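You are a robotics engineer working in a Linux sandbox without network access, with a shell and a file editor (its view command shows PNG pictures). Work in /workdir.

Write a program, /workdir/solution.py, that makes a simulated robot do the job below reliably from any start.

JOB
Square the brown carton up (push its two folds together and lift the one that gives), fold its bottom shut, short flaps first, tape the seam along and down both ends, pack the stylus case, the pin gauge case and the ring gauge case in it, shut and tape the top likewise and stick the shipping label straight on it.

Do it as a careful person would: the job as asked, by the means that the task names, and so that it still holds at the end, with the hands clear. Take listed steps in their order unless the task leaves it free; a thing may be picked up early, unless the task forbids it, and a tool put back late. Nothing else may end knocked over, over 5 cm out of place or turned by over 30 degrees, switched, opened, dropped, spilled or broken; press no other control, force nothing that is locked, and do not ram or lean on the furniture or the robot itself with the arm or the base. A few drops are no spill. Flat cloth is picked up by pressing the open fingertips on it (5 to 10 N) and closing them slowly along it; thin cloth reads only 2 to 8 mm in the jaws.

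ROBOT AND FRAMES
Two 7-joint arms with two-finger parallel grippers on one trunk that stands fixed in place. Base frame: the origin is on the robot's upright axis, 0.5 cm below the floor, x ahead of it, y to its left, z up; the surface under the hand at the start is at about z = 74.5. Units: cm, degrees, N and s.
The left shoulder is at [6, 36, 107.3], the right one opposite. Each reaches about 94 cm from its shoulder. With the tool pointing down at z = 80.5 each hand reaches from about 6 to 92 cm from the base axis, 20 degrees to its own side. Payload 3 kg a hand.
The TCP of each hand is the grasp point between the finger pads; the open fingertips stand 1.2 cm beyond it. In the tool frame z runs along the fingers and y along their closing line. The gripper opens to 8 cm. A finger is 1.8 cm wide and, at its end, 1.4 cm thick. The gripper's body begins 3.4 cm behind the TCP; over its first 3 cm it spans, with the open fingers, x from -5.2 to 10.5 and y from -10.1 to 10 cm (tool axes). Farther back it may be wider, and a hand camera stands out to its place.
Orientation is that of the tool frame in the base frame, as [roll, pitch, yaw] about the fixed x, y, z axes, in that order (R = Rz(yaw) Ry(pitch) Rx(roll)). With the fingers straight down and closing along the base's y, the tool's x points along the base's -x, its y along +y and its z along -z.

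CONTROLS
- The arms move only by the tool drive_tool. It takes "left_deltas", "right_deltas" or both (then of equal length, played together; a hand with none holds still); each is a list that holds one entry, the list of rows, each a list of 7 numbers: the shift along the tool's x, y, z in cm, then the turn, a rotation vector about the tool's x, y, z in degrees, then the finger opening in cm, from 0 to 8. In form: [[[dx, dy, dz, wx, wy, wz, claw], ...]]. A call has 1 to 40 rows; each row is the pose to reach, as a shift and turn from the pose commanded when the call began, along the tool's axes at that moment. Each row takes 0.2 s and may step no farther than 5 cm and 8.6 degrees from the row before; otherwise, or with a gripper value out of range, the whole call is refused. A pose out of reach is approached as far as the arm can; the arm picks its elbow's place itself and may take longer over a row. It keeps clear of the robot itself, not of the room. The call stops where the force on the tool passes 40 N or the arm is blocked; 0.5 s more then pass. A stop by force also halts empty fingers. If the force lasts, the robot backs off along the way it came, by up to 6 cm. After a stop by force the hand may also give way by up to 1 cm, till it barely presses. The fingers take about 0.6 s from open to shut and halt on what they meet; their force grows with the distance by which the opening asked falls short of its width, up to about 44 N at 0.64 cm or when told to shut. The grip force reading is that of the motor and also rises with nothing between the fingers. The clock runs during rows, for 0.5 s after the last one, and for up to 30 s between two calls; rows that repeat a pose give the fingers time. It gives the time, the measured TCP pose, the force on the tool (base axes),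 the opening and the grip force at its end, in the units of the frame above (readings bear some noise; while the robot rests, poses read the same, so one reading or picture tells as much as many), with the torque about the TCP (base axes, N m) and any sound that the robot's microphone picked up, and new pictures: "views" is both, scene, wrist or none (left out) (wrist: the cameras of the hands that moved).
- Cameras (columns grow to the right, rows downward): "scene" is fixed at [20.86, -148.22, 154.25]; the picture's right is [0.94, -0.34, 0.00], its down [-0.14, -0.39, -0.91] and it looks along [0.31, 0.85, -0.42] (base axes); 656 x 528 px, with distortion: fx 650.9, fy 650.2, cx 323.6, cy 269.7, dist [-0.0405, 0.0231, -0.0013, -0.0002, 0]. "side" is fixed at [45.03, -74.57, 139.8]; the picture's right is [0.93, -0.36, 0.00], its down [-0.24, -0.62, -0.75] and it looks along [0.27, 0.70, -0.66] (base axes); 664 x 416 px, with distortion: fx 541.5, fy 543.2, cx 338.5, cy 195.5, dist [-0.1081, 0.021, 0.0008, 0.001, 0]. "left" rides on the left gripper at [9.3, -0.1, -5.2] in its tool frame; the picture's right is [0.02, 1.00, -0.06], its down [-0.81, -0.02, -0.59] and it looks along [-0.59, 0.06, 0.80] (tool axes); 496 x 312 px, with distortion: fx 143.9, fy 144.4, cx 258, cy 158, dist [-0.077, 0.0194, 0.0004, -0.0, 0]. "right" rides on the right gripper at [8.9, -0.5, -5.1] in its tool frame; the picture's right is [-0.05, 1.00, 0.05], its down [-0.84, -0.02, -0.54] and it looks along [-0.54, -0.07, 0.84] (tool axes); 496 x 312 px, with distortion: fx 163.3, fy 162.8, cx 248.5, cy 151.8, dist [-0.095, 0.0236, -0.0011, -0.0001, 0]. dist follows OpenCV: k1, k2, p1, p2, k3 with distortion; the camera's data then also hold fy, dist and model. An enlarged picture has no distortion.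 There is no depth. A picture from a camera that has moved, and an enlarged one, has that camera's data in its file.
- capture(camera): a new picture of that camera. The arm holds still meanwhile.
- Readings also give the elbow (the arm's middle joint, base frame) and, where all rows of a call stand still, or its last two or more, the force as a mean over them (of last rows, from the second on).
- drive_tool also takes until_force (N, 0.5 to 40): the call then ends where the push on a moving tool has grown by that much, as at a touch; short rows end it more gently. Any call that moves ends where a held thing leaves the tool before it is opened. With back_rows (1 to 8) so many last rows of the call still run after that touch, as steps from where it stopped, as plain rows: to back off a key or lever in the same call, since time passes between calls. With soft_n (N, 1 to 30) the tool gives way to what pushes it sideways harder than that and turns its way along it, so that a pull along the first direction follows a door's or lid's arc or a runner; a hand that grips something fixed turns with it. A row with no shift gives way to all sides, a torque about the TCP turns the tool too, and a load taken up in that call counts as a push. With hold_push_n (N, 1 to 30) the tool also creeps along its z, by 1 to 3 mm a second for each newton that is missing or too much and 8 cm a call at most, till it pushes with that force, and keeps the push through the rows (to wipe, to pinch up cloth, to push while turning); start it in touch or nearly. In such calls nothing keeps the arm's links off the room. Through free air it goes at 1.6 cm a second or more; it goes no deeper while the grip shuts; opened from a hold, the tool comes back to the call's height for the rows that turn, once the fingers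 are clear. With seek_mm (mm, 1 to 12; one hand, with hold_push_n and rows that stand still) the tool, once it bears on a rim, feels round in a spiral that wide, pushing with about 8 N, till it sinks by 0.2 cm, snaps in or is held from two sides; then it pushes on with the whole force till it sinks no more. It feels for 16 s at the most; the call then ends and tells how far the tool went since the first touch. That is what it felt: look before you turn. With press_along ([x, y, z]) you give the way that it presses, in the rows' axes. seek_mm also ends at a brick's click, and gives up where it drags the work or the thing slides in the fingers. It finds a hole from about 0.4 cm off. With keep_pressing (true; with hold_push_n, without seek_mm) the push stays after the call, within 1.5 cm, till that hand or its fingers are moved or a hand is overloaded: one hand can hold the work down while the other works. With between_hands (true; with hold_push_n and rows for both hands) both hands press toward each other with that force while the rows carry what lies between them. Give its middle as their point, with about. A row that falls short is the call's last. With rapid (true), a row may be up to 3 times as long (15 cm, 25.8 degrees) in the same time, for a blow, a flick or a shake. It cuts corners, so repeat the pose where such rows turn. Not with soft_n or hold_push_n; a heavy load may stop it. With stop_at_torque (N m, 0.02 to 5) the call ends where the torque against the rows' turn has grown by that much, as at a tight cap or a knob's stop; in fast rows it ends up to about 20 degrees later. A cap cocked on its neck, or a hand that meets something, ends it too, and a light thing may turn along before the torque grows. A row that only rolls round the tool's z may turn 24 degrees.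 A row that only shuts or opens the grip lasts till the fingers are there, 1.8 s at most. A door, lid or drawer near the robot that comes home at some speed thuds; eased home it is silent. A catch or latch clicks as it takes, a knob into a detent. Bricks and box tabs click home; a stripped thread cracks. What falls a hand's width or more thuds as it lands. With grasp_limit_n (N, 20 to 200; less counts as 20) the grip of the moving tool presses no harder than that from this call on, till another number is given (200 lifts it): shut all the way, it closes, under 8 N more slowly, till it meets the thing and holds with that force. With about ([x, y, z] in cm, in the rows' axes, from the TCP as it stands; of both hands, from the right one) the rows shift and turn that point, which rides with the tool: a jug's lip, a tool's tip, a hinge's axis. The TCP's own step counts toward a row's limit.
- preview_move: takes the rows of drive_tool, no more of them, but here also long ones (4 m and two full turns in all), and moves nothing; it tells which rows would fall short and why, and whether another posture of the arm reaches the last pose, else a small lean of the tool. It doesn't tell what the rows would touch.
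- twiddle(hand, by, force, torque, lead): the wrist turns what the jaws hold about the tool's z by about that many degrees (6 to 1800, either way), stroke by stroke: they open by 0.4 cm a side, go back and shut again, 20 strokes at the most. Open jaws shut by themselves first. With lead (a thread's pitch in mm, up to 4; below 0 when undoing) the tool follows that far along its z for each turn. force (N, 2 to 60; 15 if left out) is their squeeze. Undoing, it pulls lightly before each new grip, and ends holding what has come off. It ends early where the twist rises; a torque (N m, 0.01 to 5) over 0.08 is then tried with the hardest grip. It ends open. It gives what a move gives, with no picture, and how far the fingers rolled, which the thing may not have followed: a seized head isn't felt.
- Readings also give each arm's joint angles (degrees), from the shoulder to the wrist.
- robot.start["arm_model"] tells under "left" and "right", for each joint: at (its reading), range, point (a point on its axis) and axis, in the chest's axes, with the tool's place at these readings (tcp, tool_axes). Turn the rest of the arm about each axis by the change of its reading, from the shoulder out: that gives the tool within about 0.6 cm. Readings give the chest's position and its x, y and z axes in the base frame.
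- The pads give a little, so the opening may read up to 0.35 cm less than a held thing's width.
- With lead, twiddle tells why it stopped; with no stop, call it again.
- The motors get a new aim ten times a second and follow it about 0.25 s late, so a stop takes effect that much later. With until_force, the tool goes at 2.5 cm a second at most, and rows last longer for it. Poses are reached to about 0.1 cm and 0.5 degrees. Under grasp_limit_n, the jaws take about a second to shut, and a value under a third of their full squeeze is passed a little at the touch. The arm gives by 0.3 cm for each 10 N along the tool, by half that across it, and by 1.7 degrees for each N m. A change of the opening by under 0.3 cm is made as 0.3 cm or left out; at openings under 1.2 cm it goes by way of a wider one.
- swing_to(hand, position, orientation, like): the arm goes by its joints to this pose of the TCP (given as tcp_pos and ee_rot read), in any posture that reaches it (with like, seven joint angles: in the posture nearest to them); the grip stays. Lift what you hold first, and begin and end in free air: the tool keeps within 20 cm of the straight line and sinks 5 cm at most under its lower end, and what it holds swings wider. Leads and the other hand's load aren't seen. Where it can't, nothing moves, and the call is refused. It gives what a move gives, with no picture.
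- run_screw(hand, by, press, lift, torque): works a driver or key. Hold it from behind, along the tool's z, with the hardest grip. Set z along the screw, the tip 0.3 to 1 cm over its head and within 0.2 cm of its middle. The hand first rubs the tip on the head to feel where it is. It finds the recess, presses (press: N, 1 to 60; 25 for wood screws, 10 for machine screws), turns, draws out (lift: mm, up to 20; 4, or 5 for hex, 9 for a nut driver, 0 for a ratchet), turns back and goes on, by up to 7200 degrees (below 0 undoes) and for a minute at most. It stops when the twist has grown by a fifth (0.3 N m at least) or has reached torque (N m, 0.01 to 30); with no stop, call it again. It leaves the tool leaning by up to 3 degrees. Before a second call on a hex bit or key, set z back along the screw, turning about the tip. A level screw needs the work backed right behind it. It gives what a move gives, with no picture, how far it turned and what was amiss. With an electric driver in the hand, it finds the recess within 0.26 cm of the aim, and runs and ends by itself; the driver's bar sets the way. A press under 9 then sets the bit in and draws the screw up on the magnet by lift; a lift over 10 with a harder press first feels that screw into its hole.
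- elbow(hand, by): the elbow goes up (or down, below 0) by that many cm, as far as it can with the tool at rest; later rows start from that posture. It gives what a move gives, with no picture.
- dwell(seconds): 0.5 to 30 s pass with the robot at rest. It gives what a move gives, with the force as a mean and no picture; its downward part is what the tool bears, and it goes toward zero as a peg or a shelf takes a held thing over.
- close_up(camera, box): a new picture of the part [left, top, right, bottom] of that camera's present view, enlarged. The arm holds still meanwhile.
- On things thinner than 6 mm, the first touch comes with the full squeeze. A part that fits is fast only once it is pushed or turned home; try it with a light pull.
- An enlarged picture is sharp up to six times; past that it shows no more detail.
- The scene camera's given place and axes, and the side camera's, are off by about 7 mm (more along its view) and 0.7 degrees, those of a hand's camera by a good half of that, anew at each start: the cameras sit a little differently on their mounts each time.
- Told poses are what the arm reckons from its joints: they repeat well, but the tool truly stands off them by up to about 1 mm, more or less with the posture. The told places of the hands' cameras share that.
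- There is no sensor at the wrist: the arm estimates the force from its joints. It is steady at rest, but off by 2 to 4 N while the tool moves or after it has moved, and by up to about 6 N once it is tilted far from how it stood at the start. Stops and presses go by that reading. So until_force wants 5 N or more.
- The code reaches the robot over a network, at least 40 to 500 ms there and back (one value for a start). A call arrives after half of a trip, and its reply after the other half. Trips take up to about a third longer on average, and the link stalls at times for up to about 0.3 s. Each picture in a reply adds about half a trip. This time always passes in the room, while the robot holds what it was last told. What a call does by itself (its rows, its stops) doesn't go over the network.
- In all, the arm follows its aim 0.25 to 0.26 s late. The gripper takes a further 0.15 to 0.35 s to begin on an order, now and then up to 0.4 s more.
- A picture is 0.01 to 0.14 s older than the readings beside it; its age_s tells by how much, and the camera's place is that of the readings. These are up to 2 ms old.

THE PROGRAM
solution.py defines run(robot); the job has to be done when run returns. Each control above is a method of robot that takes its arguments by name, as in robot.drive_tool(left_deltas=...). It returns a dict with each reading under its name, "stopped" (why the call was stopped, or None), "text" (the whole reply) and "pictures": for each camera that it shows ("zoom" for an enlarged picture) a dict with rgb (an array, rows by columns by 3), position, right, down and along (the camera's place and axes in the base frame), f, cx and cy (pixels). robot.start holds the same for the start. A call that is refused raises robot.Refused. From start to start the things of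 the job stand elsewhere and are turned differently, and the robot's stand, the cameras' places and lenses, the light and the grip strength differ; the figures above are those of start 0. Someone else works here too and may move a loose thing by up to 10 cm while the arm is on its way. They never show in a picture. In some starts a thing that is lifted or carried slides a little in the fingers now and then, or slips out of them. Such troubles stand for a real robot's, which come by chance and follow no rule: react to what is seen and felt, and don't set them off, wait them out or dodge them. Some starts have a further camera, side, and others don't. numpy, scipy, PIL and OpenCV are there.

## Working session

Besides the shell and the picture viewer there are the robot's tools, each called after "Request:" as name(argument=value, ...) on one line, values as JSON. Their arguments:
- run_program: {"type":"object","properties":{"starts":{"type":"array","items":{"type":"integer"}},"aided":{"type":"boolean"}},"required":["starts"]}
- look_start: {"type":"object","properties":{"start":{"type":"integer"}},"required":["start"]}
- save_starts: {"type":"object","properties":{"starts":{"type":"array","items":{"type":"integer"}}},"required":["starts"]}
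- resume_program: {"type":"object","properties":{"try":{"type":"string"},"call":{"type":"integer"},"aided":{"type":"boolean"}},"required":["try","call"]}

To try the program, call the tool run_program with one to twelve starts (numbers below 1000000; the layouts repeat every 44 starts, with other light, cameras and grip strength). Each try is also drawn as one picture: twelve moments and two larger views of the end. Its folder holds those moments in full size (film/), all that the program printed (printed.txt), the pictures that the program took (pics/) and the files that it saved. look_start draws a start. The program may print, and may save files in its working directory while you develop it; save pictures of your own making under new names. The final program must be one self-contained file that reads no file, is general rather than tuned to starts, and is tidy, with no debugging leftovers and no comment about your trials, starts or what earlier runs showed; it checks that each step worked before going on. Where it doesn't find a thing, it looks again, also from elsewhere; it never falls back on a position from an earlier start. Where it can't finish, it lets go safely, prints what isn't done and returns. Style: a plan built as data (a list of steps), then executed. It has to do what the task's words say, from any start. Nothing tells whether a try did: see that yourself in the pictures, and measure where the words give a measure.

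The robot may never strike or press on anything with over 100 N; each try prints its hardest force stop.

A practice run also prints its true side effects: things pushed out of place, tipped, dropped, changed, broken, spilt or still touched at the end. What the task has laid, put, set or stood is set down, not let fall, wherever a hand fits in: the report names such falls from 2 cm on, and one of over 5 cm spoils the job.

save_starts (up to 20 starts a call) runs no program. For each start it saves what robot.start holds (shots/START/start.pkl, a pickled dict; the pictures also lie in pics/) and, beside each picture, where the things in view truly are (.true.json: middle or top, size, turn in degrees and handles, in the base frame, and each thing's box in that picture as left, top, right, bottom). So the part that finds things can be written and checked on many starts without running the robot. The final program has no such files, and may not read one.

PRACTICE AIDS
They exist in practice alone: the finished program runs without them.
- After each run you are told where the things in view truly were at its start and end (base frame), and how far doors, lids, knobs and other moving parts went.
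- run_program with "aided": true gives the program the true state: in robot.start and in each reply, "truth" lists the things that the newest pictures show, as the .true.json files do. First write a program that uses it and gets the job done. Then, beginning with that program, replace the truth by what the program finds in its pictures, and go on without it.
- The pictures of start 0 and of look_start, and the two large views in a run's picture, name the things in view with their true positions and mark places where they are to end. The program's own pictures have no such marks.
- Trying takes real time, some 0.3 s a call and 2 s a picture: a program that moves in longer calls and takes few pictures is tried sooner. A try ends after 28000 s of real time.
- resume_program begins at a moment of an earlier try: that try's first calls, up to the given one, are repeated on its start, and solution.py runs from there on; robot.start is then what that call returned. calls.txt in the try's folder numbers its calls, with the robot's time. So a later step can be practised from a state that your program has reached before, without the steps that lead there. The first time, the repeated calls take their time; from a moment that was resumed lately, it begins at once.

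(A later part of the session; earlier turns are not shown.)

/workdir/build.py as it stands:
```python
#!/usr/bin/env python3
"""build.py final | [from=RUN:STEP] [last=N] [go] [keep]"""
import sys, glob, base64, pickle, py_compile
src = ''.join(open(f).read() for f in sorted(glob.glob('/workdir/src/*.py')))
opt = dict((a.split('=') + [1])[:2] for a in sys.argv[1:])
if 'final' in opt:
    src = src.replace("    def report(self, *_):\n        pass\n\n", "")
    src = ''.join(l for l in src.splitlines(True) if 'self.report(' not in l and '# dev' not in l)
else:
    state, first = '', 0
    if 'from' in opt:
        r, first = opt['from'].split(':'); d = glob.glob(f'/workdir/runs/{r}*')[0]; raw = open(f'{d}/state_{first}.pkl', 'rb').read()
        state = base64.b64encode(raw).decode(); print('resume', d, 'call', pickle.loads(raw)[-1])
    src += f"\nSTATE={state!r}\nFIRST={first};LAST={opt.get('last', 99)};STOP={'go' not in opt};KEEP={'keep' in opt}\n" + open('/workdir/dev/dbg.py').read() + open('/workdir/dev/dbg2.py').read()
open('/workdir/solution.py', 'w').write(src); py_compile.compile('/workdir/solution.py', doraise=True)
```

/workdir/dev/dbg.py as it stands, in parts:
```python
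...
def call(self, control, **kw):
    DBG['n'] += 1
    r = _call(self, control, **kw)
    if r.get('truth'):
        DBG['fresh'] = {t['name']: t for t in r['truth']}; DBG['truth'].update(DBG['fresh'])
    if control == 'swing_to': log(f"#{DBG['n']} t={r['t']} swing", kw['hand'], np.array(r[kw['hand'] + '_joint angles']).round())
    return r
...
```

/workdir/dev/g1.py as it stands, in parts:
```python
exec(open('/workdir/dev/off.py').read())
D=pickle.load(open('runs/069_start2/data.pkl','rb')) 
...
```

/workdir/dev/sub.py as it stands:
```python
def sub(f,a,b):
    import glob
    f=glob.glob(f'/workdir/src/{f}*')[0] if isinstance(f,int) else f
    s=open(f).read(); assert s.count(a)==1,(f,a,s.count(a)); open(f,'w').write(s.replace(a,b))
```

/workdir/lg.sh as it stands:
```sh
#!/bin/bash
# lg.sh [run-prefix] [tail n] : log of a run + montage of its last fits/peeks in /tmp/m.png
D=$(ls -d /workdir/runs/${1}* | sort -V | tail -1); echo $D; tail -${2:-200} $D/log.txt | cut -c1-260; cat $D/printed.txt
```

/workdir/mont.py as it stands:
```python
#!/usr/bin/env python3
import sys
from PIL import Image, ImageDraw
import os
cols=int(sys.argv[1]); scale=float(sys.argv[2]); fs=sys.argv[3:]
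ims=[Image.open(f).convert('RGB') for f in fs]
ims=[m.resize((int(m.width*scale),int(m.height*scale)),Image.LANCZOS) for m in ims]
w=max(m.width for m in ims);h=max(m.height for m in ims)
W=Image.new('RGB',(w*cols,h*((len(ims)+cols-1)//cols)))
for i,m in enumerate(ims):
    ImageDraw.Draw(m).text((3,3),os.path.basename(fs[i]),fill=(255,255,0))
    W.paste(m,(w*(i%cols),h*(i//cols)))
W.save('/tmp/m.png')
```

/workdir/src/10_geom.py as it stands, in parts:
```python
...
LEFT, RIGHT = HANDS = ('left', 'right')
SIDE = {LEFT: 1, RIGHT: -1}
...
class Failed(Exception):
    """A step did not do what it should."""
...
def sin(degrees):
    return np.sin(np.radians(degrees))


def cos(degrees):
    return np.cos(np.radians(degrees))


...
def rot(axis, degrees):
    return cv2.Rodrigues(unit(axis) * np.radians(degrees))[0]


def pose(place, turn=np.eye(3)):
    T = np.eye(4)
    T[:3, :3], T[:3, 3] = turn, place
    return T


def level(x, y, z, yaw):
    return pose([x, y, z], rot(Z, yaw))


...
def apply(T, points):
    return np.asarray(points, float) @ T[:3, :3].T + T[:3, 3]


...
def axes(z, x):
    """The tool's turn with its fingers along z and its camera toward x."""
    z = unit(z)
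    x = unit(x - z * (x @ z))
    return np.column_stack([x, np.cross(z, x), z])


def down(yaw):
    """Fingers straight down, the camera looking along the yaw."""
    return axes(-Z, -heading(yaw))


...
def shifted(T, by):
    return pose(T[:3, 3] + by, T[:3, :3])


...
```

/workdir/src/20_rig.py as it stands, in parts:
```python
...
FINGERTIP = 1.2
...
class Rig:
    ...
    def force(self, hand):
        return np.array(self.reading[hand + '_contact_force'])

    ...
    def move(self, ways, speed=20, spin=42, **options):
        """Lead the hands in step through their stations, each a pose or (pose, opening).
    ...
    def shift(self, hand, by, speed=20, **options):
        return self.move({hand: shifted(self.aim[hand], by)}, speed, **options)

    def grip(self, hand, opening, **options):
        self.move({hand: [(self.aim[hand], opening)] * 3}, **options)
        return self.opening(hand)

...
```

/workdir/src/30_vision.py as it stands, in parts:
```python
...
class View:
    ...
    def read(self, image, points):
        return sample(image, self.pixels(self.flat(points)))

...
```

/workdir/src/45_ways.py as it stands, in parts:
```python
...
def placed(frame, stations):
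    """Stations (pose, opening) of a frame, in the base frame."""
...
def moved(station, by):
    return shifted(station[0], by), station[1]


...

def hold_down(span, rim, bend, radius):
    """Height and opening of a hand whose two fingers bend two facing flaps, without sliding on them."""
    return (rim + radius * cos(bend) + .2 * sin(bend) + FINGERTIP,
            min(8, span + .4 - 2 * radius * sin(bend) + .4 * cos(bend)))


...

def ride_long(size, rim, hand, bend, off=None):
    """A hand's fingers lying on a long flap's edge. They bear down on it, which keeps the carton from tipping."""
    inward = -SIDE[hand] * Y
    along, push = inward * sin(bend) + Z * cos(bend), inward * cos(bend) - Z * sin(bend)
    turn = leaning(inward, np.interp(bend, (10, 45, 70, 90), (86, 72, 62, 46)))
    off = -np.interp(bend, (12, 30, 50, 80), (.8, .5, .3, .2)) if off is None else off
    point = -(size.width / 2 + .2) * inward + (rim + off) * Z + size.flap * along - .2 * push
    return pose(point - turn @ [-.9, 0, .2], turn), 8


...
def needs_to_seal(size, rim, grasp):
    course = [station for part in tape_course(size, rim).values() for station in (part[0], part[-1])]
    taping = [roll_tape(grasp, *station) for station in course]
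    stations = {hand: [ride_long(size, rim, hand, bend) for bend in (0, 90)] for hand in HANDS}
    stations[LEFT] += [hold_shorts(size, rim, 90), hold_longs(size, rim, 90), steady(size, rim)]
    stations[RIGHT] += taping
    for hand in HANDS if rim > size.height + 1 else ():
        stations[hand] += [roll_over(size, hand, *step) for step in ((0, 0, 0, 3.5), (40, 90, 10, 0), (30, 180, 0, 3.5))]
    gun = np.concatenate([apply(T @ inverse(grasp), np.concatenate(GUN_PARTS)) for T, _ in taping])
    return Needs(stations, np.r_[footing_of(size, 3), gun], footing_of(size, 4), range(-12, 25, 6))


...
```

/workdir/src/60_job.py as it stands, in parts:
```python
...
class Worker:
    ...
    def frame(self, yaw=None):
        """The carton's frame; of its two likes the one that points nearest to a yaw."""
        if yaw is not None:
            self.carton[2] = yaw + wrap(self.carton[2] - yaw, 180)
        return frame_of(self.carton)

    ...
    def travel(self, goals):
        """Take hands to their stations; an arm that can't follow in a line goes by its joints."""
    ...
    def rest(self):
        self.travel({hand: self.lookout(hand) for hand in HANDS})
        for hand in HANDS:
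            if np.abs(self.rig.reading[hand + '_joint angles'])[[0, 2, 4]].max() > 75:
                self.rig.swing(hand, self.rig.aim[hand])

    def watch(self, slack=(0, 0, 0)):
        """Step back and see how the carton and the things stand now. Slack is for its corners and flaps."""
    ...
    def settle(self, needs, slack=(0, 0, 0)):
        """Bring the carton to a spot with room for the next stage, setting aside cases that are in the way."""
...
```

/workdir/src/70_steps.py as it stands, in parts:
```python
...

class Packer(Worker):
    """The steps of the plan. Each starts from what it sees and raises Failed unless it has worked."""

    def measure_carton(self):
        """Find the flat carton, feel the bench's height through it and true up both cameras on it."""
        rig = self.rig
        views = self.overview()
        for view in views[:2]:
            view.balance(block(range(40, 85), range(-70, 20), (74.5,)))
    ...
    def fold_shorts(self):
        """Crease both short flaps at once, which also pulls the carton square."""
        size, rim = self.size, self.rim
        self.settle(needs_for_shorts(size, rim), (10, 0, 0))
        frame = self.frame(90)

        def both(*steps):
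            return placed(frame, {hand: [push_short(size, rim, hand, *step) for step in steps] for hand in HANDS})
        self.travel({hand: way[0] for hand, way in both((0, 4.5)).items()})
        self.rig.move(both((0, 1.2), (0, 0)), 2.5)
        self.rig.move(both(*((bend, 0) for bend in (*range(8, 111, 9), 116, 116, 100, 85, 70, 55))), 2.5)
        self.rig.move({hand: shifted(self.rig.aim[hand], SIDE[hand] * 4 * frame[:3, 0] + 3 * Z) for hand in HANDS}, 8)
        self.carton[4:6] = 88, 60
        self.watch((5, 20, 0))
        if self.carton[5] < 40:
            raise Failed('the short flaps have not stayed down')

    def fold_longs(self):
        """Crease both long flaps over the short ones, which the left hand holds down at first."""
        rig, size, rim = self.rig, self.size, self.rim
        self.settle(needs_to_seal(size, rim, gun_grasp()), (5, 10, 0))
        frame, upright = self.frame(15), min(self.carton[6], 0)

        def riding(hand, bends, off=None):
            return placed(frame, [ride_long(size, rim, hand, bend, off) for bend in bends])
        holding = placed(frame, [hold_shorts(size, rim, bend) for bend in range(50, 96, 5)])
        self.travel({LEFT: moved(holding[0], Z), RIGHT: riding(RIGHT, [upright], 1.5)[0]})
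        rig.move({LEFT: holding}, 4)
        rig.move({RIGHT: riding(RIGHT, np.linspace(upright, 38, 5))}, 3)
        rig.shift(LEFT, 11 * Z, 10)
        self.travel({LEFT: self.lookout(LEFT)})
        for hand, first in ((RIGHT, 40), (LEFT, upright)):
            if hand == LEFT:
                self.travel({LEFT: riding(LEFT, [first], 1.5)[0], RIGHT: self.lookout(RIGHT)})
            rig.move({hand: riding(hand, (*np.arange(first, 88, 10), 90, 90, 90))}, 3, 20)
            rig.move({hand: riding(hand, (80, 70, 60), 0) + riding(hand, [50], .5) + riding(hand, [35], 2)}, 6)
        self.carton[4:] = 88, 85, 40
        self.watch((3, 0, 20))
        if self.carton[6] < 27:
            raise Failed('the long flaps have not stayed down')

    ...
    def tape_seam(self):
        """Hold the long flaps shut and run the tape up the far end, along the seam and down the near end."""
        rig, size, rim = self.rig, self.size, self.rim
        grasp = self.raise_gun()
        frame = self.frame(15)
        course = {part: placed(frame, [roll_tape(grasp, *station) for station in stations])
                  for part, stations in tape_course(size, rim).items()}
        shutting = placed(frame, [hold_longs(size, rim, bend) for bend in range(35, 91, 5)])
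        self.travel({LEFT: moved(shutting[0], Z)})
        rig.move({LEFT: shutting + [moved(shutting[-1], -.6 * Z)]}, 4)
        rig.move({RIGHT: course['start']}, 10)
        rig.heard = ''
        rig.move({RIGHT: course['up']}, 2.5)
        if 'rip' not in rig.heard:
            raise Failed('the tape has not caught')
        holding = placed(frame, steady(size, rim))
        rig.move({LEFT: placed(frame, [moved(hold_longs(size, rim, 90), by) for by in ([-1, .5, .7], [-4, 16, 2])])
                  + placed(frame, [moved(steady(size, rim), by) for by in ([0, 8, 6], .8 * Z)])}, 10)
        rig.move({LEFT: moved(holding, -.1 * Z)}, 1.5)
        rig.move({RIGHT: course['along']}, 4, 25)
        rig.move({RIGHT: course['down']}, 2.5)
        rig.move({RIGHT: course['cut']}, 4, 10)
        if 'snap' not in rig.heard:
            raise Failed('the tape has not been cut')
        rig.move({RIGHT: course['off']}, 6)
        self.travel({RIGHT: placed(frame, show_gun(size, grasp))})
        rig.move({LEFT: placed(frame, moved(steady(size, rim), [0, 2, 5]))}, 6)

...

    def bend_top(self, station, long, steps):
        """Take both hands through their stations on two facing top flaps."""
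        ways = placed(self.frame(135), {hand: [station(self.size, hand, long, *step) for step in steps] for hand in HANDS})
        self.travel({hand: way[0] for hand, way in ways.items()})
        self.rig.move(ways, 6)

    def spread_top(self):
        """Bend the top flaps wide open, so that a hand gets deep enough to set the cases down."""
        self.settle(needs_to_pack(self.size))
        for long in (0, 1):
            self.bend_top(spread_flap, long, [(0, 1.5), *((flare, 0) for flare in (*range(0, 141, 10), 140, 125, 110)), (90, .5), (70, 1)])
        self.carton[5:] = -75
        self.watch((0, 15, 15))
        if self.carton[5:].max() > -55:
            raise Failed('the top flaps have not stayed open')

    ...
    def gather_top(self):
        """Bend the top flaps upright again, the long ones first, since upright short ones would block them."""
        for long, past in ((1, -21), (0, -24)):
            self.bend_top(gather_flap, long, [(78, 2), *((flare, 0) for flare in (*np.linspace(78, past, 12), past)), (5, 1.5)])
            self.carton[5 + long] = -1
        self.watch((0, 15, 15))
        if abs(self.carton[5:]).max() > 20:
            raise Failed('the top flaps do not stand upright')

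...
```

```bash
cd /workdir && python3 - <<'E'
exec(open('dev/sub.py').read())
sub(20,'''    def grip(self''','''    def wait(self, seconds):
        self.call('dwell', seconds=seconds)

    def grip(self''')
sub(70,'''        self.rig.move(both((0, 1.2), (0, 0)), 2.5)
        self.rig.move(both(*((bend, 0) for bend in (*range(8, 111, 9), 116, 116, 100, 85, 70, 55))), 2.5)
        self.rig.move({hand: shifted(self.rig.aim[hand], SIDE[hand] * 4 * frame[:3, 0] + 3 * Z) for hand in HANDS}, 8)
        self.carton[4:6] = 88, 60
        self.watch((5, 20, 0))
        if self.carton[5] < 40:
            raise Failed('the short flaps have not stayed down')
''','''        rig.move(both((0, 1.2), (0, 0)), 2.5)
        idle = rig.force(LEFT) + rig.force(RIGHT)
        rig.move(both(*((bend, 0) for bend in range(8, 117, 9))), 2.5)
        rig.wait(CREASING)
        resistance = (rig.force(LEFT) + rig.force(RIGHT) - idle)[2]
        rig.move(both(*((bend, 0) for bend in (100, 85, 70, 55))), 2.5)
        rig.move({hand: shifted(rig.aim[hand], SIDE[hand] * 4 * frame[:3, 0] + 3 * Z) for hand in HANDS}, 8)
        self.carton[4:6] = 88, 57
        self.watch((5, 20, 0))
        if resistance < 6 or self.carton[4] < 82:
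            raise Failed('the short flaps are not folded')
''')
sub(70,'''        size, rim = self.size, self.rim
        self.settle(needs_for_shorts''','''        rig, size, rim = self.rig, self.size, self.rim
        self.settle(needs_for_shorts''')
sub(70,'''            rig.move({hand: riding(hand, (*np.arange(first, 88, 10), 90, 90, 90))}, 3, 20)
''','''            rig.move({hand: riding(hand, (*np.arange(first, 88, 10), 90))}, 3, 20)
            rig.wait(CREASING)
''')
sub(70,'''class Packer(Worker):''','''CREASING = 5  # seconds for which a crease is held, so that it sets


class Packer(Worker):''')
sub(70,'''    def bend_top(self, station, long, steps):
        """Take both hands through their stations on two facing top flaps."""
        ways = placed(self.frame(135), {hand: [station(self.size, hand, long, *step) for step in steps] for hand in HANDS})
        self.travel({hand: way[0] for hand, way in ways.items()})
        self.rig.move(ways, 6)
''','''    def bend_top(self, station, long, there, back):
        """Take both hands through their stations on two facing top flaps, hold them and let them go."""
        def both(steps):
            return placed(self.frame(135), {hand: [station(self.size, hand, long, *step) for step in steps] for hand in HANDS})
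        self.travel({hand: way[0] for hand, way in both(there).items()})
        self.rig.move(both(there), 6)
        self.rig.wait(CREASING)
        self.rig.move(both(back), 6)
''')
sub(70,'''[(0, 1.5), *((flare, 0) for flare in (*range(0, 141, 10), 140, 125, 110)), (90, .5), (70, 1)])''',
'''[(0, 1.5), *((flare, 0) for flare in range(0, 141, 10))], [(125, 0), (110, 0), (90, .5), (70, 1)])''')
sub(70,'''        for long, past in ((1, -21), (0, -24)):
            self.bend_top(gather_flap, long, [(78, 2), *((flare, 0) for flare in (*np.linspace(78, past, 12), past)), (5, 1.5)])
''','''        for long in (1, 0):
            self.bend_top(gather_flap, long, [(78, 2), *((flare, 0) for flare in np.linspace(78, -5, 10))], [(5, 1.5)])
''')
E
./build.py from=081:13
```

```text
resume /workdir/runs/081_start2 call 228
```

Request:
resume_program(try="081_start2", call=228, aided=true)

```text
start 2: the program ran to its end; ended at 747 s after 57 calls; force stops 0; side effects: none; picture: runs/087_start2/film.png
truly, at the start (base frame, cm): brown carton middle [64.6, -13.0, 75.0], turned -87.0 degrees; stylus case middle [64.8, 15.0, 76.2], turned -15.0 degrees; brown carton inside top [60.2, -13.2, 82.4], turned -87.0 degrees; pin gauge case middle [62.2, 3.1, 76.4], turned -134.0 degrees; ring gauge case middle [76.2, 5.6, 76.5], turned -95.0 degrees; shipping label middle [86.7, 12.5, 82.4], turned -100.0 degrees; brown carton back bottom flap middle [56.6, -27.9, 75.9], turned to 0.0 degrees (shut 90.0, open 0.0); brown carton right bottom flap middle [57.2, -30.5, 75.3], turned to -0.0 degrees (shut 90.0, open 0.0); brown carton back wall middle [65.3, -27.4, 75.9], turned to 178.0 degrees (shut 90.0, open 0.0); brown carton right wall middle [65.5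, -30.1, 75.3], turned to 2.0 degrees (shut 90.0, open 0.0); brown carton front bottom flap middle [55.9, -13.5, 75.0], turned to 0.0 degrees (shut 90.0, open 0.0); brown carton left bottom flap middle [56.1, -10.8, 75.7], turned to 0.0 degrees (shut 90.0, open 0.0); brown carton back top flap middle [74.0, -27.0, 75.9], turned to 0.0 degrees (shut 90.0, open 0.0); brown carton right top flap middle [73.8, -29.6, 75.3], turned to -0.0 degrees (shut 90.0, open 0.0); brown carton left wall middle [64.5, -10.4, 75.7], turned to 2.0 degrees (shut 90.0, open 0.0); brown carton front top flap middle [73.3, -12.6, 75.0], turned to 0.0 degrees (shut 90.0, open 0.0)
truly, at the end (base frame, cm): brown carton middle [57.5, -28.1, 80.1], turned -156.0 degrees; stylus case middle [59.5, -19.3, 76.9], turned 112.0 degrees; brown carton inside top [54.5, -21.3, 75.6], turned -156.0 degrees; pin gauge case middle [56.0, 31.8, 76.4], turned -167.0 degrees; ring gauge case middle [76.2, 5.6, 76.5], turned -95.0 degrees; shipping label middle [86.7, 12.5, 82.4], turned -100.0 degrees; brown carton back top flap middle [52.2, -16.0, 88.4], turned to 26.7 degrees (shut 90.0, open 0.0); brown carton front top flap middle [56.8, -26.6, 88.4], turned to 26.5 degrees (shut 90.0, open 0.0); brown carton right top flap middle [48.7, -23.9, 85.1], turned to 83.6 degrees (shut 90.0, open 0.0); brown carton back wall middle [51.6, -14.5, 80.1], turned to 90.1 degrees (shut 90.0, open 0.0); brown carton right wall middle [45.3, -25.3, 80.1], turned to 89.9 degrees (shut 90.0, open 0.0); brown carton left top flap middle [60.4, -18.7, 85.1], turned to 83.5 degrees (shut 90.0, open 0.0)
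truly, parts that move: brown carton back bottom flap turns from 90 (shut) to 0 (open) degrees: 0 at the start, 0 to 90.2 on the way, 90.1 at the end; brown carton right bottom flap turns from 90 (shut) to 0 (open) degrees: -0 at the start, -0 to 89.8 on the way, 89.7 at the end; brown carton back wall turns from 90 (shut) to 0 (open) degrees: 178 at the start, 90.1 to 178 on the way, 90.1 at the end; brown carton right wall turns from 90 (shut) to 0 (open) degrees: 2 at the start, 2 to 89.9 on the way, 89.9 at the end; brown carton front bottom flap turns from 90 (shut) to 0 (open) degrees: 0 at the start, 0 to 90.2 on the way, 90 at the end; brown carton left bottom flap turns from 90 (shut) to 0 (open) degrees: 0 at the start, 0 to 89.8 on the way, 89.7 at the end; brown carton back top flap turns from 90 (shut) to 0 (open) degrees: 0 at the start, -70.8 to 89 on the way, 26.7 at the end; brown carton right top flap turns from 90 (shut) to 0 (open) degrees: -0 at the start, -70.3 to 109.7 on the way, 83.6 at the end
```

```bash
cd /workdir && ./lg.sh 0 100 | cut -c1-200 | sed -n '4,9p;33,$p'
```

```text
#230 t=569.2 l:[62.5 2.3 85.2] e=0.40 F=[-0 -1 1] g=5.0 r:[ 45.1 -26.9 85.1] e=0.09 F=[1 3 0] g=5.0 bt=-71 ft=-69 rt=-70 
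#231 t=573.4 l:[58.1 -5.1 91.7] e=0.09 F=[ 1 1 -1] g=5.0 r:[ 49.6 -19.2 91.7] e=0.06 F=[-2 0 0] g=5.0 bt=5 ft=5 lt=-69 rt=-70 
#233 t=581.3 l:[59.3 -3 91.7] e=0.14 F=[0 0 0] g=5.0 r:[ 48.4 -21.4 91.8] e=0.05 F=[-0 1 -1] g=5.0 bt=-18 ft=-16 lt=-69 rt=-70 
#234 t=585.8 l:[36.8 -2 84.6] e=0.18 F=[-1 -0 -1] g=5.0 r:[ 70.8 -22.2 84.6] e=0.13 F=[-1 1 0] g=5.0 bt=-18 ft=-16 lt=-69 rt=-70 @53.8,-12,75.6,-31 
#235 t=590.0 l:[44.5 -6.6 91.2] e=0.14 F=[-2 2 -1] g=5.0 r:[ 63.2 -17.6 91.4] e=0.10 F=[1 1 1] g=5.0 bt=-18 ft=-16 lt=5 rt=6 
#237 t=597.1 l:[42.5 -5.3 91.3] e=0.22 F=[ 1 1 -0] g=5.0 r:[ 65.3 -18.8 91.3] e=0.12 F=[-1 1 -0] g=5.0 bt=-18 ft=-16 lt=-16 rt=-16 
#260 t=663.4 r:[ 61.4 -11.9 91 ] e=0.13 F=[-1 2 -0] g=4.0 bt=-18 ft=-17 lt=53 rt=52 
#261 t=665.3 r:[ 61.4 -11.9 91.3] e=0.16 F=[-0 1 3] g=0.3 bt=-18 lt=53 rt=52 
#262 t=672.9 r:[ 57.8 -28.5 91.3] e=0.14 F=[-1 0 5] g=0.3 bt=-18 lt=53 rt=52 @54.9,-21.7,75.6,-156 
#263 t=675.0 r:[ 57.8 -28.5 91.3] e=0.14 F=[-0 0 1] g=4.0 bt=-18 ft=-15 lt=53 rt=52 
#264 t=676.3 r:[ 57.7 -28.5 96.1] e=0.07 F=[-1 2 -0] g=4.0 bt=-18 ft=-16 lt=53 rt=52 
#265 t=679.9 l:[ 38.1 7.9 114.8] e=0.15 F=[-2 0 0] g=0.0 r:[ 38 -48 114.8] e=0.07 F=[ 0 2 -2] g=0.0 bt=-18 ft=-16 rt=52 
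#266 t=685.4 swing right [  6. -52. -27. 150. -10.  68. -45.]
   carton 0.82 54.75 -21.77 23.38 74.86 90.26 57.00 -18.56 | true [54.8, -21.6, 75.6] -156.0 bt=-18 ft=-16 rt=52
   spot 0.83 54.75 -21.77 23.38 
#269 t=691.3 l:[ 53.6 -19 91.1] e=0.21 F=[ 0 -0 0] g=8.0 r:[ 58.8 -30.9 94.3] e=0.14 F=[2 2 1] g=8.0 bt=-18 ft=-16 lt=53 rt=52 
#270 t=694.3 l:[ 53.6 -19 85.3] e=0.06 F=[-1 -0 4] g=6.3 bt=-18 ft=-16 lt=98 rt=98 
#271 t=699.1 r:[ 56 -24.4 91.6] e=0.20 F=[-2 2 6] g=8.0 bt=-18 ft=43 lt=98 rt=98 
#272 t=701.0 l:[ 53.6 -19.1 96.2] e=0.14 F=[ 0 -1 0] g=6.3 bt=-18 ft=44 lt=87 rt=86 
#273 t=704.6 l:[ 38.1 6.2 114.8] e=0.12 F=[-1 0 0] g=0.0 bt=-18 ft=44 lt=87 rt=86 
#274 t=708.5 r:[ 54.6 -21.3 86 ] e=0.26 F=[-1 1 7] g=8.0 bt=-18 ft=90 lt=94 rt=94 @54.8,-21.7,75.6,-157 
#276 t=717.3 r:[ 56.1 -24.7 94.1] e=0.08 F=[ 2 3 -0] g=8.0 bt=-18 ft=28 lt=85 rt=83 @54.9,-21.9,75.6,-156 
#277 t=722.9 l:[ 50.8 -12.5 94.1] e=0.20 F=[-3 2 0] g=8.0 r:[ 38 -49.7 114.8] e=0.07 F=[-1 0 1] g=0.0 bt=-18 ft=28 lt=85 rt=83 
#278 t=730.8 l:[ 55 -22.2 85.9] e=0.18 F=[-2 2 8] g=8.0 bt=89 ft=26 lt=96 rt=95 @54.6,-21.6,75.6,-156 
#280 t=739.5 l:[ 53.5 -18.7 93.8] e=0.21 F=[-3 2 -0] g=8.0 bt=27 ft=26 lt=84 rt=84 @54.5,-21.3,75.6,-156 
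#281 t=744.7 l:[ 38.1 6.1 114.8] e=0.13 F=[ 0 0 -0] g=0.0 bt=27 ft=26 lt=84 rt=84 
   carton 0.85 54.52 -21.43 23.50 74.86 89.94 85.00 25.83 | true [54.5, -21.3, 75.6] -156.0 bt=27 ft=26 lt=84 rt=84
!! Failed('the long flaps have not stayed down') ['fold_longs:1550']
```

```bash
cd /workdir && python3 - <<'E'
exec(open('dev/sub.py').read())
s=open('src/45_ways.py').read()
a=s.index('def hold_down'); b=s.index('def ride_long')
s=s[:a]+'''def hold_down(span, flap, rest, bend):
    """Height over the hinges and opening of a hand whose fingers bend two facing flaps on from their rest.

    The fingers close a little ahead of the flaps, whose edges would jam under them otherwise."""
    radius = min((span / 2 - 3.7) / sin(rest), flap)
    return (radius * cos(bend) + .2 * sin(bend) + FINGERTIP,
            np.clip(8 - 2 * radius * (sin(min(bend + 5, 90)) - sin(rest)), 1.3, 8))


def hold_shorts(size, rim, bend, rest=57):
    height, opening = hold_down(size.length, size.flap, rest, bend)
    return pose([0, size.width / 2 - 4.2, rim - .4 + height], axes(-Z, Y)), opening


def hold_longs(size, rim, bend, rest=40):
    height, opening = hold_down(size.width, size.flap, rest, bend)
    return pose([1.8 - size.length / 2, 0, rim + height], down(0)), opening


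'''+s[b:]
open('src/45_ways.py','w').write(s)
sub(70,'np.linspace(78, -5, 10))], [(5, 1.5)])','np.linspace(78, -17, 12))], [(5, 1.5)])')
sub(70,'''        self.carton[4:] = 88, 85, 40
        self.watch((3, 0, 20))
        if self.carton[6] < 27:''','''        self.carton[4:] = 88, 85, 33
        self.watch((3, 0, 20))
        if self.carton[6] < 18:''')
sub(70,'''        frame = self.frame(15)
        course =''','''        frame, rest = self.frame(15), self.carton[6]
        course =''')
sub(70,'[hold_longs(size, rim, bend) for bend in range(35, 91, 5)]','[hold_longs(size, rim, bend, rest) for bend in np.linspace(rest - 6, 90, 16)]')
sub(70,'moved(hold_longs(size, rim, 90), by)','moved(hold_longs(size, rim, 90, rest), by)')
E
./build.py from=081:13
```

```text
resume /workdir/runs/081_start2 call 228
```

Request:
resume_program(try="081_start2", call=228, aided=true)

```text
start 2: the program ran to its end; ended at 788 s after 72 calls; force stops 1, the hardest at 62 N; side effects: parcel front top is still touched; parcel gun is still touched; parcel back top is still touched; picture: runs/088_start2/film.png
truly, at the start (base frame, cm): brown carton middle [64.6, -13.0, 75.0], turned -87.0 degrees; stylus case middle [64.8, 15.0, 76.2], turned -15.0 degrees; brown carton inside top [60.2, -13.2, 82.4], turned -87.0 degrees; pin gauge case middle [62.2, 3.1, 76.4], turned -134.0 degrees; ring gauge case middle [76.2, 5.6, 76.5], turned -95.0 degrees; shipping label middle [86.7, 12.5, 82.4], turned -100.0 degrees; brown carton back bottom flap middle [56.6, -27.9, 75.9], turned to 0.0 degrees (shut 90.0, open 0.0); brown carton right bottom flap middle [57.2, -30.5, 75.3], turned to -0.0 degrees (shut 90.0, open 0.0); brown carton back wall middle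 [65.3, -27.4, 75.9], turned to 178.0 degrees (shut 90.0, open 0.0); brown carton right wall middle [65.5, -30.1, 75.3], turned to 2.0 degrees (shut 90.0, open 0.0); brown carton front bottom flap middle [55.9, -13.5, 75.0], turned to 0.0 degrees (shut 90.0, open 0.0); brown carton left bottom flap middle [56.1, -10.8, 75.7], turned to 0.0 degrees (shut 90.0, open 0.0); brown carton back top flap middle [74.0, -27.0, 75.9], turned to 0.0 degrees (shut 90.0, open 0.0); brown carton right top flap middle [73.8, -29.6, 75.3], turned to -0.0 degrees (shut 90.0, open 0.0); brown carton left wall middle [64.5, -10.4, 75.7], turned to 2.0 degrees (shut 90.0, open 0.0); brown carton front top flap middle [73.3, -12.6, 75.0], turned to 0.0 degrees (shut 90.0, open 0.0)
truly, at the end (base frame, cm): brown carton middle [56.6, -26.2, 80.1], turned -157.0 degrees; stylus case middle [58.5, -17.0, 76.9], turned 114.0 degrees; brown carton inside top [53.6, -19.4, 75.6], turned -157.0 degrees; pin gauge case middle [56.0, 31.8, 76.4], turned -167.0 degrees; ring gauge case middle [76.2, 5.6, 76.5], turned -95.0 degrees; shipping label middle [86.7, 12.5, 82.4], turned -100.0 degrees; brown carton right top flap middle [47.8, -21.9, 84.7], turned to 89.6 degrees (shut 90.0, open 0.0); red tape gun middle [72.4, -12.7, 97.2], turned -151.0 degrees; brown carton right wall middle [44.4, -23.3, 80.1], turned to 89.9 degrees (shut 90.0, open 0.0); brown carton front top flap middle [55.1, -22.8, 85.2], turned to 88.6 degrees (shut 90.0, open 0.0); brown carton back top flap middle [51.8, -15.1, 87.6], turned to 47.8 degrees (shut 90.0, open 0.0); brown carton right bottom flap middle [47.8, -21.9, 75.4], turned to 89.7 degrees (shut 90.0, open 0.0); brown carton back wall middle [50.7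, -12.6, 80.1], turned to 90.1 degrees (shut 90.0, open 0.0); brown carton front bottom flap middle [55.1, -22.8, 75.0], turned to 90.0 degrees (shut 90.0, open 0.0); brown carton left top flap middle [59.4, -16.8, 84.7], turned to 89.6 degrees (shut 90.0, open 0.0); brown carton back bottom flap middle [52.1, -15.9, 75.0], turned to 90.0 degrees (shut 90.0, open 0.0)
truly, parts that move: brown carton back bottom flap turns from 90 (shut) to 0 (open) degrees: 0 at the start, 0 to 90.2 on the way, 90 at the end; brown carton right bottom flap turns from 90 (shut) to 0 (open) degrees: -0 at the start, -0 to 89.8 on the way, 89.7 at the end; brown carton back wall turns from 90 (shut) to 0 (open) degrees: 178 at the start, 90.1 to 178 on the way, 90.1 at the end; brown carton right wall turns from 90 (shut) to 0 (open) degrees: 2 at the start, 2 to 89.9 on the way, 89.9 at the end; brown carton front bottom flap turns from 90 (shut) to 0 (open) degrees: 0 at the start, 0 to 90.2 on the way, 90 at the end; brown carton left bottom flap turns from 90 (shut) to 0 (open) degrees: 0 at the start, 0 to 89.8 on the way, 89.7 at the end; brown carton back top flap turns from 90 (shut) to 0 (open) degrees: 0 at the start, -70.8 to 90.6 on the way, 47.8 at the end; brown carton right top flap turns from 90 (shut) to 0 (open) degrees: -0 at the start, -70.3 to 109.9 on the way, 89.6 at the end
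```

```bash
cd /workdir && ./lg.sh 0 200 | cut -c1-170 | sed -n '/== 16/,$p;/!!/p'
```

```text
== 16 tape the top (call 283)
#284 t=752.5 r:[ 77.6 -55.5 92.5] e=0.15 F=[-1 2 -0] g=8.0 bt=27 ft=25 lt=84 rt=84 
   tape gun 0.83 74.13 -58.10 36.31 74.86 0.99 | true [80.4, -51.2, 77.7] 36.0 
   tape gun 0.77 74.17 -58.24 36.98 74.86 1.00 | true [80.4, -51.2, 77.7] 36.0 
#287 t=755.2 r:[ 77.7 -55.8 81.5] e=0.22 F=[-0 1 -0] g=6.0 bt=27 ft=25 lt=84 rt=84 
#288 t=757.6 r:[ 78.1 -55.4 77.6] e=0.21 F=[-0 1 1] g=6.0 bt=27 ft=25 lt=84 rt=84 
#289 t=759.5 r:[ 78.1 -55.4 77.6] e=0.23 F=[-2 1 0] g=2.2 bt=27 ft=25 lt=84 rt=84 
#290 t=761.1 r:[ 77.8 -55.6 83.5] e=0.27 F=[-0 1 -4] g=2.2 bt=27 ft=25 lt=84 rt=84 
#291 t=763.0 r:[ 69.8 -55.5 91.5] e=0.20 F=[-0 2 -4] g=2.2 bt=27 ft=25 lt=84 rt=84 
#292 t=769.6 r:[ 62.4 -29.9 120.9] e=0.05 F=[ 2 2 -4] g=2.2 bt=27 ft=25 lt=84 rt=84 
#293 t=773.2 l:[ 45.6 -24 122.6] e=0.23 F=[1 1 1] g=8.0 bt=27 ft=25 lt=84 rt=84 
   grasp 0.64 4.86 2.67 8.16 
#296 t=778.6 l:[ 47.1 -23.9 94 ] e=0.21 F=[-0 0 -1] g=8.0 bt=27 ft=25 lt=84 rt=84 
#297 t=783.0 l:[ 47.3 -24.3 87.6] e=1.95 F=[ 2 -10 31] g=0.9 bt=54 ft=90 lt=90 rt=90 @54.5,-21,76.6,-153 
#298 t=787.0 r:[ 71.1 -13 101.6] e=3.32 F=[ 2 3 -4] g=2.2 bt=48 ft=89 lt=90 rt=90 @53.6,-19.4,75.6,-157 the right upper arm leant on something, up to 6 N | stopped in row
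!! Failed('stopped in row 17 (left hand): the force on the tool passed its limit at 62 N (the readings are from after the stop); the commanded pose is now the measured on
!! Failed('stopped in row 17 (left hand): the force on the tool passed its limit at 62 N (the readings are from after the stop); the commanded pose is now the measured on
```

```bash
cd /workdir && ./lg.sh 0 200 | grep -E "carton |#298" | cut -c1-330; ./mont.py 2 0.9 $(ls runs/088*/pics/*zoom.png | tail -1) $(ls runs/088*/film/*.png | tail -1)
```

```text
   carton 0.87 53.89 -12.33 148.65 74.86 90.00 -3.24 -4.71 bt=-3 ft=-4 lt=-3 rt=-4
   carton 0.85 54.47 -11.83 89.31 74.86 89.78 -3.24 -4.71 | true [54.5, -11.8, 75.6] -90.0 bt=-4 lt=-3 rt=-4
   carton 0.90 54.44 -11.83 87.96 74.86 89.76 57.00 -4.71 | true [54.4, -11.8, 75.6] -92.0 bt=-4 lt=53 rt=53
   carton 0.87 54.38 -20.62 23.65 74.86 90.31 57.00 -4.71 | true [54.5, -20.5, 75.6] -156.0 bt=-4 ft=-4 lt=53 rt=52
   carton 0.88 54.33 -20.60 23.77 74.86 89.85 85.00 24.20 | true [54.4, -20.4, 75.6] -156.0 bt=27 ft=25 lt=84 rt=84
#298 t=787.0 r:[ 71.1 -13 101.6] e=3.32 F=[ 2 3 -4] g=2.2 bt=48 ft=89 lt=90 rt=90 @53.6,-19.4,75.6,-157 the right upper arm leant on something, up to 6 N | stopped in row 17 (left hand): the force on the tool passed its limit at 62 N (the readings are from aft
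```

View /tmp/m.png

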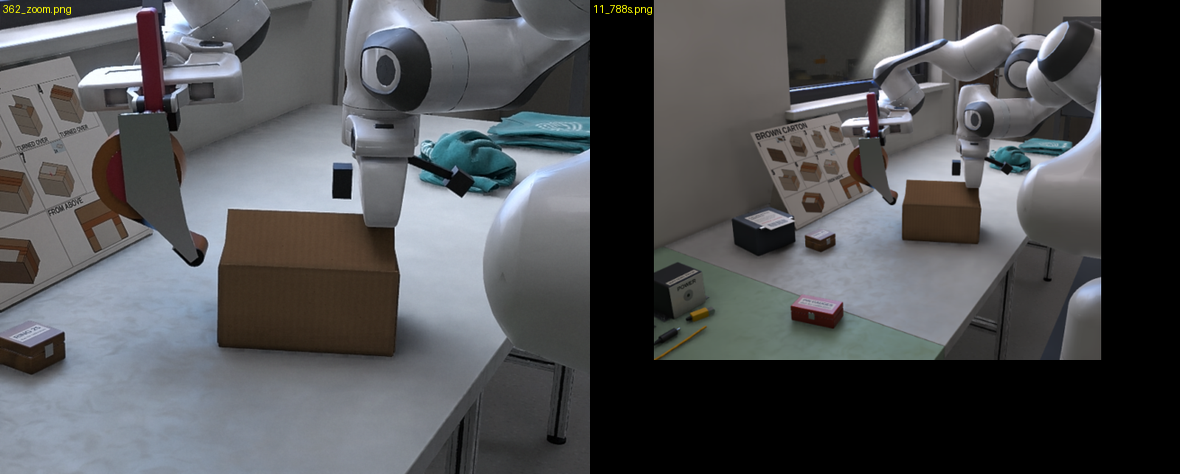

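```bash
cd /workdir && python3 - <<'E'
exec(open('dev/sub.py').read())
s=open('src/45_ways.py').read()
a=s.index('def hold_down'); b=s.index('def ride_long')
s=s[:a]+'''def hold_down(span, flap, rest, last, side):
    """The way of a hand whose two fingers bend two facing flaps on from their rest, without sliding on them.

    Flaps that stand wider apart than the jaws open are caught one after the other."""
    def contact(y, bend):
        return y * (span / 2 + .2) * Y + rot(X, y * bend) @ [0, .2 * y, flap - 1.2]

    def astride(first, second):
        a, b = contact(side, first), contact(-side, second)
        return pose((a + b) / 2, axes(side * np.cross(a - b, X), -X)), min(np.linalg.norm(a - b), 8)
    ahead = next((bend for bend in np.arange(rest, 75) if astride(bend, rest)[1] < 7), 75)
    caught, opening = astride(ahead, rest)
    poised = shifted(caught @ pose(side * (opening - 8) / 2 * Y), -contact(side, ahead))
    return ([(pose(contact(side, bend), rot(X, -9 * side)) @ poised, 8) for bend in np.linspace(rest - 10, ahead, 7)]
            + [(shifted(poised, contact(side, ahead)), 8)]
            + [astride(max(bend, ahead), bend) for bend in np.linspace(rest, last, 14)])


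def hold_shorts(size, rim):
    return placed(level(0, size.width / 2 - 4.2, rim - .4, -90), hold_down(size.length, size.flap, 54, 95, -1))


def hold_longs(size, rim, rest=40):
    return placed(pose([1.8 - size.length / 2, 0, rim]), hold_down(size.width, size.flap, rest, 90, 1))


'''+s[b:]
open('src/45_ways.py','w').write(s)
sub(45,'[hold_shorts(size, rim, 90), hold_longs(size, rim, 90), steady','[hold_shorts(size, rim)[-1], hold_longs(size, rim)[-1], steady')
sub(70,'''        frame, rest = self.frame(15), self.carton[6]
''','''        frame = self.frame(15)
''')
sub(70,'[hold_longs(size, rim, bend, rest) for bend in np.linspace(rest - 6, 90, 16)]','hold_longs(size, rim, self.carton[6])')
sub(70,'moved(hold_longs(size, rim, 90, rest), by)','moved(hold_longs(size, rim)[-1], by)')
sub(70,'[hold_shorts(size, rim, bend) for bend in range(50, 96, 5)]','hold_shorts(size, rim)')
sub(70,'''        rig.move({LEFT: holding}, 4)
''','''        if rig.move({LEFT: holding}, 4, until_force=22):
            raise Failed('the short flaps jam')
''')
sub(70,'''        rig.move({LEFT: shutting + [moved(shutting[-1], -.6 * Z)]}, 4)
''','''        if rig.move({LEFT: shutting}, 4, until_force=22):
            raise Failed('the long flaps jam')
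        rig.shift(LEFT, -.6 * Z)
''')
E
./build.py from=088:16
```

```text
resume /workdir/runs/088_start2 call 283
```

Request:
resume_program(try="088_start2", call=283, aided=true)

```text
start 2: the program ran to its end; ended at 785 s after 16 calls; force stops 0; side effects: parcel gun is still touched; picture: runs/089_start2/film.png
truly, at the start (base frame, cm): brown carton middle [64.6, -13.0, 75.0], turned -87.0 degrees; stylus case middle [64.8, 15.0, 76.2], turned -15.0 degrees; brown carton inside top [60.2, -13.2, 82.4], turned -87.0 degrees; pin gauge case middle [62.2, 3.1, 76.4], turned -134.0 degrees; ring gauge case middle [76.2, 5.6, 76.5], turned -95.0 degrees; shipping label middle [86.7, 12.5, 82.4], turned -100.0 degrees; brown carton back bottom flap middle [56.6, -27.9, 75.9], turned to 0.0 degrees (shut 90.0, open 0.0); brown carton right bottom flap middle [57.2, -30.5, 75.3], turned to -0.0 degrees (shut 90.0, open 0.0); brown carton back wall middle [65.3, -27.4, 75.9], turned to 178.0 degrees (shut 90.0, open 0.0); brown carton right wall middle [65.5, -30.1, 75.3], turned to 2.0 degrees (shut 90.0, open 0.0); brown carton front bottom flap middle [55.9, -13.5, 75.0], turned to 0.0 degrees (shut 90.0, open 0.0); brown carton left bottom flap middle [56.1, -10.8, 75.7], turned to 0.0 degrees (shut 90.0, open 0.0); brown carton back top flap middle [74.0, -27.0, 75.9], turned to 0.0 degrees (shut 90.0, open 0.0); brown carton right top flap middle [73.8, -29.6, 75.3], turned to -0.0 degrees (shut 90.0, open 0.0); brown carton left wall middle [64.5, -10.4, 75.7], turned to 2.0 degrees (shut 90.0, open 0.0); brown carton front top flap middle [73.3, -12.6, 75.0], turned to 0.0 degrees (shut 90.0, open 0.0)
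truly, at the end (base frame, cm): brown carton middle [61.5, -31.6, 80.1], turned -147.0 degrees; stylus case middle [61.2, -21.4, 77.0], turned 124.0 degrees; brown carton inside top [57.5, -25.4, 75.7], turned -147.0 degrees; pin gauge case middle [56.0, 31.8, 76.4], turned -167.0 degrees; ring gauge case middle [76.2, 5.6, 76.5], turned -95.0 degrees; shipping label middle [86.7, 12.5, 82.4], turned -100.0 degrees; red tape gun middle [64.0, -29.3, 116.6], turned -59.0 degrees; brown carton right top flap middle [52.1, -28.9, 85.2], turned to 82.9 degrees (shut 90.0, open 0.0); brown carton back top flap middle [54.0, -20.2, 88.6], turned to 20.1 degrees (shut 90.0, open 0.0); brown carton right wall middle [49.1, -30.9, 80.1], turned to 89.9 degrees (shut 90.0, open 0.0); brown carton back wall middle [53.3, -19.2, 80.1], turned to 90.1 degrees (shut 90.0, open 0.0); brown carton front top flap middle [60.7, -30.3, 88.5], turned to 24.3 degrees (shut 90.0, open 0.0); brown carton right bottom flap middle [52.2, -28.9, 75.4], turned to 89.7 degrees (shut 90.0, open 0.0); brown carton left top flap middle [62.7, -21.8, 85.2], turned to 82.9 degrees (shut 90.0, open 0.0); brown carton back bottom flap middle [55.4, -22.3, 75.0], turned to 90.0 degrees (shut 90.0, open 0.0); brown carton front bottom flap middle [59.5, -28.5, 75.1], turned to 90.0 degrees (shut 90.0, open 0.0)
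truly, parts that move: brown carton back bottom flap turns from 90 (shut) to 0 (open) degrees: 0 at the start, 0 to 90.2 on the way, 90 at the end; brown carton right bottom flap turns from 90 (shut) to 0 (open) degrees: -0 at the start, -0 to 89.8 on the way, 89.7 at the end; brown carton back wall turns from 90 (shut) to 0 (open) degrees: 178 at the start, 90.1 to 178 on the way, 90.1 at the end; brown carton right wall turns from 90 (shut) to 0 (open) degrees: 2 at the start, 2 to 89.9 on the way, 89.9 at the end; brown carton front bottom flap turns from 90 (shut) to 0 (open) degrees: 0 at the start, 0 to 90.2 on the way, 90 at the end; brown carton left bottom flap turns from 90 (shut) to 0 (open) degrees: 0 at the start, 0 to 89.8 on the way, 89.7 at the end; brown carton back top flap turns from 90 (shut) to 0 (open) degrees: 0 at the start, -70.8 to 90.6 on the way, 20.1 at the end; brown carton right top flap turns from 90 (shut) to 0 (open) degrees: -0 at the start, -70.3 to 109.9 on the way, 82.9 at the end
```

```bash
cd /workdir && ./lg.sh 0 200 | cut -c1-200 | sed -n '/grasp/,$p'
```

```text
   grasp 0.62 4.80 2.61 7.75 
#296 t=777.6 l:[ 45.9 -21.1 94.4] e=0.19 F=[-2 1 0] g=8.0 bt=27 ft=25 lt=84 rt=84 
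#297 t=783.9 l:[ 47.4 -24.4 88.6] e=3.57 F=[1 0 5] g=3.2 bt=24 ft=24 lt=83 rt=83 @57.2,-23.7,75.6,-137 TOUCH
!! Failed('the long flaps jam') ['tape_seam:1594']
```

```bash
cd /workdir && python3 - <<'E'
exec(open('dev/sub.py').read())
sub(45,'''        return pose((a + b) / 2, axes(side * np.cross(a - b, X), -X)), min(np.linalg.norm(a - b), 8)
''','''        tips = pose((a + b) / 2, axes(side * np.cross(a - b, X), -X))
        return tips @ pose(-FINGERTIP * Z), min(np.linalg.norm(a - b), 8)
''')
exec(open('dev/off.py').read())
for T,o in hold_down(14.4,7.4,24,90,1)[::2]: print(T[:3,3].round(2),T[:3,2].round(2),round(o,1),apply(T,[[0,o/2,1.2],[0,-o/2,1.2]])[:,1:].round(2).ravel())
E
./build.py from=088:16
```

```text
[0.   3.81 9.56] [ 0.   -0.65 -0.76] 8 [ 6.09  6.06 -0.02 11.23]
[0.   1.79 8.73] [ 0.   -0.65 -0.76] 8 [ 4.07  5.23 -2.04 10.39]
[0.   0.18 7.25] [ 0.   -0.65 -0.76] 8 [ 2.46  3.75 -3.65  8.91]
[ 0.   -0.82  5.3 ] [ 0.   -0.65 -0.76] 8 [ 1.46  1.8  -4.65  6.96]
[ 0.   -1.18  4.8 ] [ 0.   -0.52 -0.86] 7.6 [ 1.46  1.8  -5.06  5.75]
[ 0.   -0.68  4.54] [ 0.   -0.53 -0.85] 6.5 [ 1.46  1.8  -4.08  5.24]
[ 0.   -0.26  4.22] [ 0.   -0.51 -0.86] 5.4 [ 1.46  1.8  -3.21  4.58]
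[0.   0.03 3.86] [ 0.   -0.45 -0.89] 4.4 [ 1.46  1.8  -2.47  3.77]
[0.   0.15 3.46] [ 0.   -0.3  -0.95] 3.5 [ 1.46  1.8  -1.88  2.84]
[0.   0.01 3.01] [ 0.   -0.01 -1.  ] 2.9 [ 1.46  1.8  -1.47  1.82]
[0.   0.   1.95] [ 0.  0. -1.] 2.5 [ 1.24  0.75 -1.24  0.75]
resume /workdir/runs/088_start2 call 283
```

Request:
resume_program(try="088_start2", call=283, aided=true)

```text
start 2: the program ran to its end; ended at 786 s after 16 calls; force stops 0; side effects: parcel gun is still touched; parcel back top is still touched; picture: runs/090_start2/film.png
truly, at the start (base frame, cm): brown carton middle [64.6, -13.0, 75.0], turned -87.0 degrees; stylus case middle [64.8, 15.0, 76.2], turned -15.0 degrees; brown carton inside top [60.2, -13.2, 82.4], turned -87.0 degrees; pin gauge case middle [62.2, 3.1, 76.4], turned -134.0 degrees; ring gauge case middle [76.2, 5.6, 76.5], turned -95.0 degrees; shipping label middle [86.7, 12.5, 82.4], turned -100.0 degrees; brown carton back bottom flap middle [56.6, -27.9, 75.9], turned to 0.0 degrees (shut 90.0, open 0.0); brown carton right bottom flap middle [57.2, -30.5, 75.3], turned to -0.0 degrees (shut 90.0, open 0.0); brown carton back wall middle [65.3, -27.4, 75.9], turned to 178.0 degrees (shut 90.0, open 0.0); brown carton right wall middle [65.5, -30.1, 75.3], turned to 2.0 degrees (shut 90.0, open 0.0); brown carton front bottom flap middle [55.9, -13.5, 75.0], turned to 0.0 degrees (shut 90.0, open 0.0); brown carton left bottom flap middle [56.1, -10.8, 75.7], turned to 0.0 degrees (shut 90.0, open 0.0); brown carton back top flap middle [74.0, -27.0, 75.9], turned to 0.0 degrees (shut 90.0, open 0.0); brown carton right top flap middle [73.8, -29.6, 75.3], turned to -0.0 degrees (shut 90.0, open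 0.0); brown carton left wall middle [64.5, -10.4, 75.7], turned to 2.0 degrees (shut 90.0, open 0.0); brown carton front top flap middle [73.3, -12.6, 75.0], turned to 0.0 degrees (shut 90.0, open 0.0)
truly, at the end (base frame, cm): brown carton middle [61.5, -29.2, 80.1], turned -140.0 degrees; stylus case middle [60.3, -19.5, 76.9], turned 129.0 degrees; pin gauge case middle [56.0, 31.8, 76.4], turned -167.0 degrees; ring gauge case middle [76.2, 5.6, 76.5], turned -95.0 degrees; shipping label middle [86.7, 12.5, 82.4], turned -100.0 degrees; brown carton right top flap middle [51.8, -27.7, 85.1], turned to 83.7 degrees (shut 90.0, open 0.0); red tape gun middle [64.0, -29.3, 116.6], turned 63.0 degrees; brown carton back top flap middle [53.0, -19.2, 88.4], turned to 27.2 degrees (shut 90.0, open 0.0); brown carton right wall middle [49.1, -30.1, 80.1], turned to 89.9 degrees (shut 90.0, open 0.0); brown carton back wall middle [51.9, -17.9, 80.1], turned to 90.1 degrees (shut 90.0, open 0.0); brown carton front top flap middle [60.5, -28.1, 88.5], turned to 24.4 degrees (shut 90.0, open 0.0); brown carton left top flap middle [61.6, -19.5, 85.1], turned to 83.6 degrees (shut 90.0, open 0.0); brown carton back bottom flap middle [54.3, -20.7, 75.0], turned to 90.0 degrees (shut 90.0, open 0.0); brown carton front bottom flap middle [59.1, -26.4, 75.0], turned to 90.0 degrees (shut 90.0, open 0.0); brown carton left bottom flap middle [61.5, -19.5, 75.4], turned to 89.7 degrees (shut 90.0, open 0.0); brown carton left wall middle [64.3, -17.1, 80.1], turned to 89.9 degrees (shut 90.0, open 0.0)
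truly, parts that move: brown carton back bottom flap turns from 90 (shut) to 0 (open) degrees: 0 at the start, 0 to 90 on the way, 90 at the end; brown carton right bottom flap turns from 90 (shut) to 0 (open) degrees: -0 at the start, -0 to -0 on the way, -0 at the end; brown carton back wall turns from 90 (shut) to 0 (open) degrees: 178 at the start, 90.1 to 178 on the way, 90.1 at the end; brown carton right wall turns from 90 (shut) to 0 (open) degrees: 2 at the start, 2 to 89.9 on the way, 89.9 at the end; brown carton front bottom flap turns from 90 (shut) to 0 (open) degrees: 0 at the start, 0 to 90 on the way, 90 at the end; brown carton left bottom flap turns from 90 (shut) to 0 (open) degrees: 0 at the start, 0 to 89.7 on the way, 89.7 at the end; brown carton back top flap turns from 90 (shut) to 0 (open) degrees: 0 at the start, 0 to 27.2 on the way, 27.2 at the end; brown carton right top flap turns from 90 (shut) to 0 (open) degrees: -0 at the start, -0 to 83.7 on the way, 83.7 at the end
```

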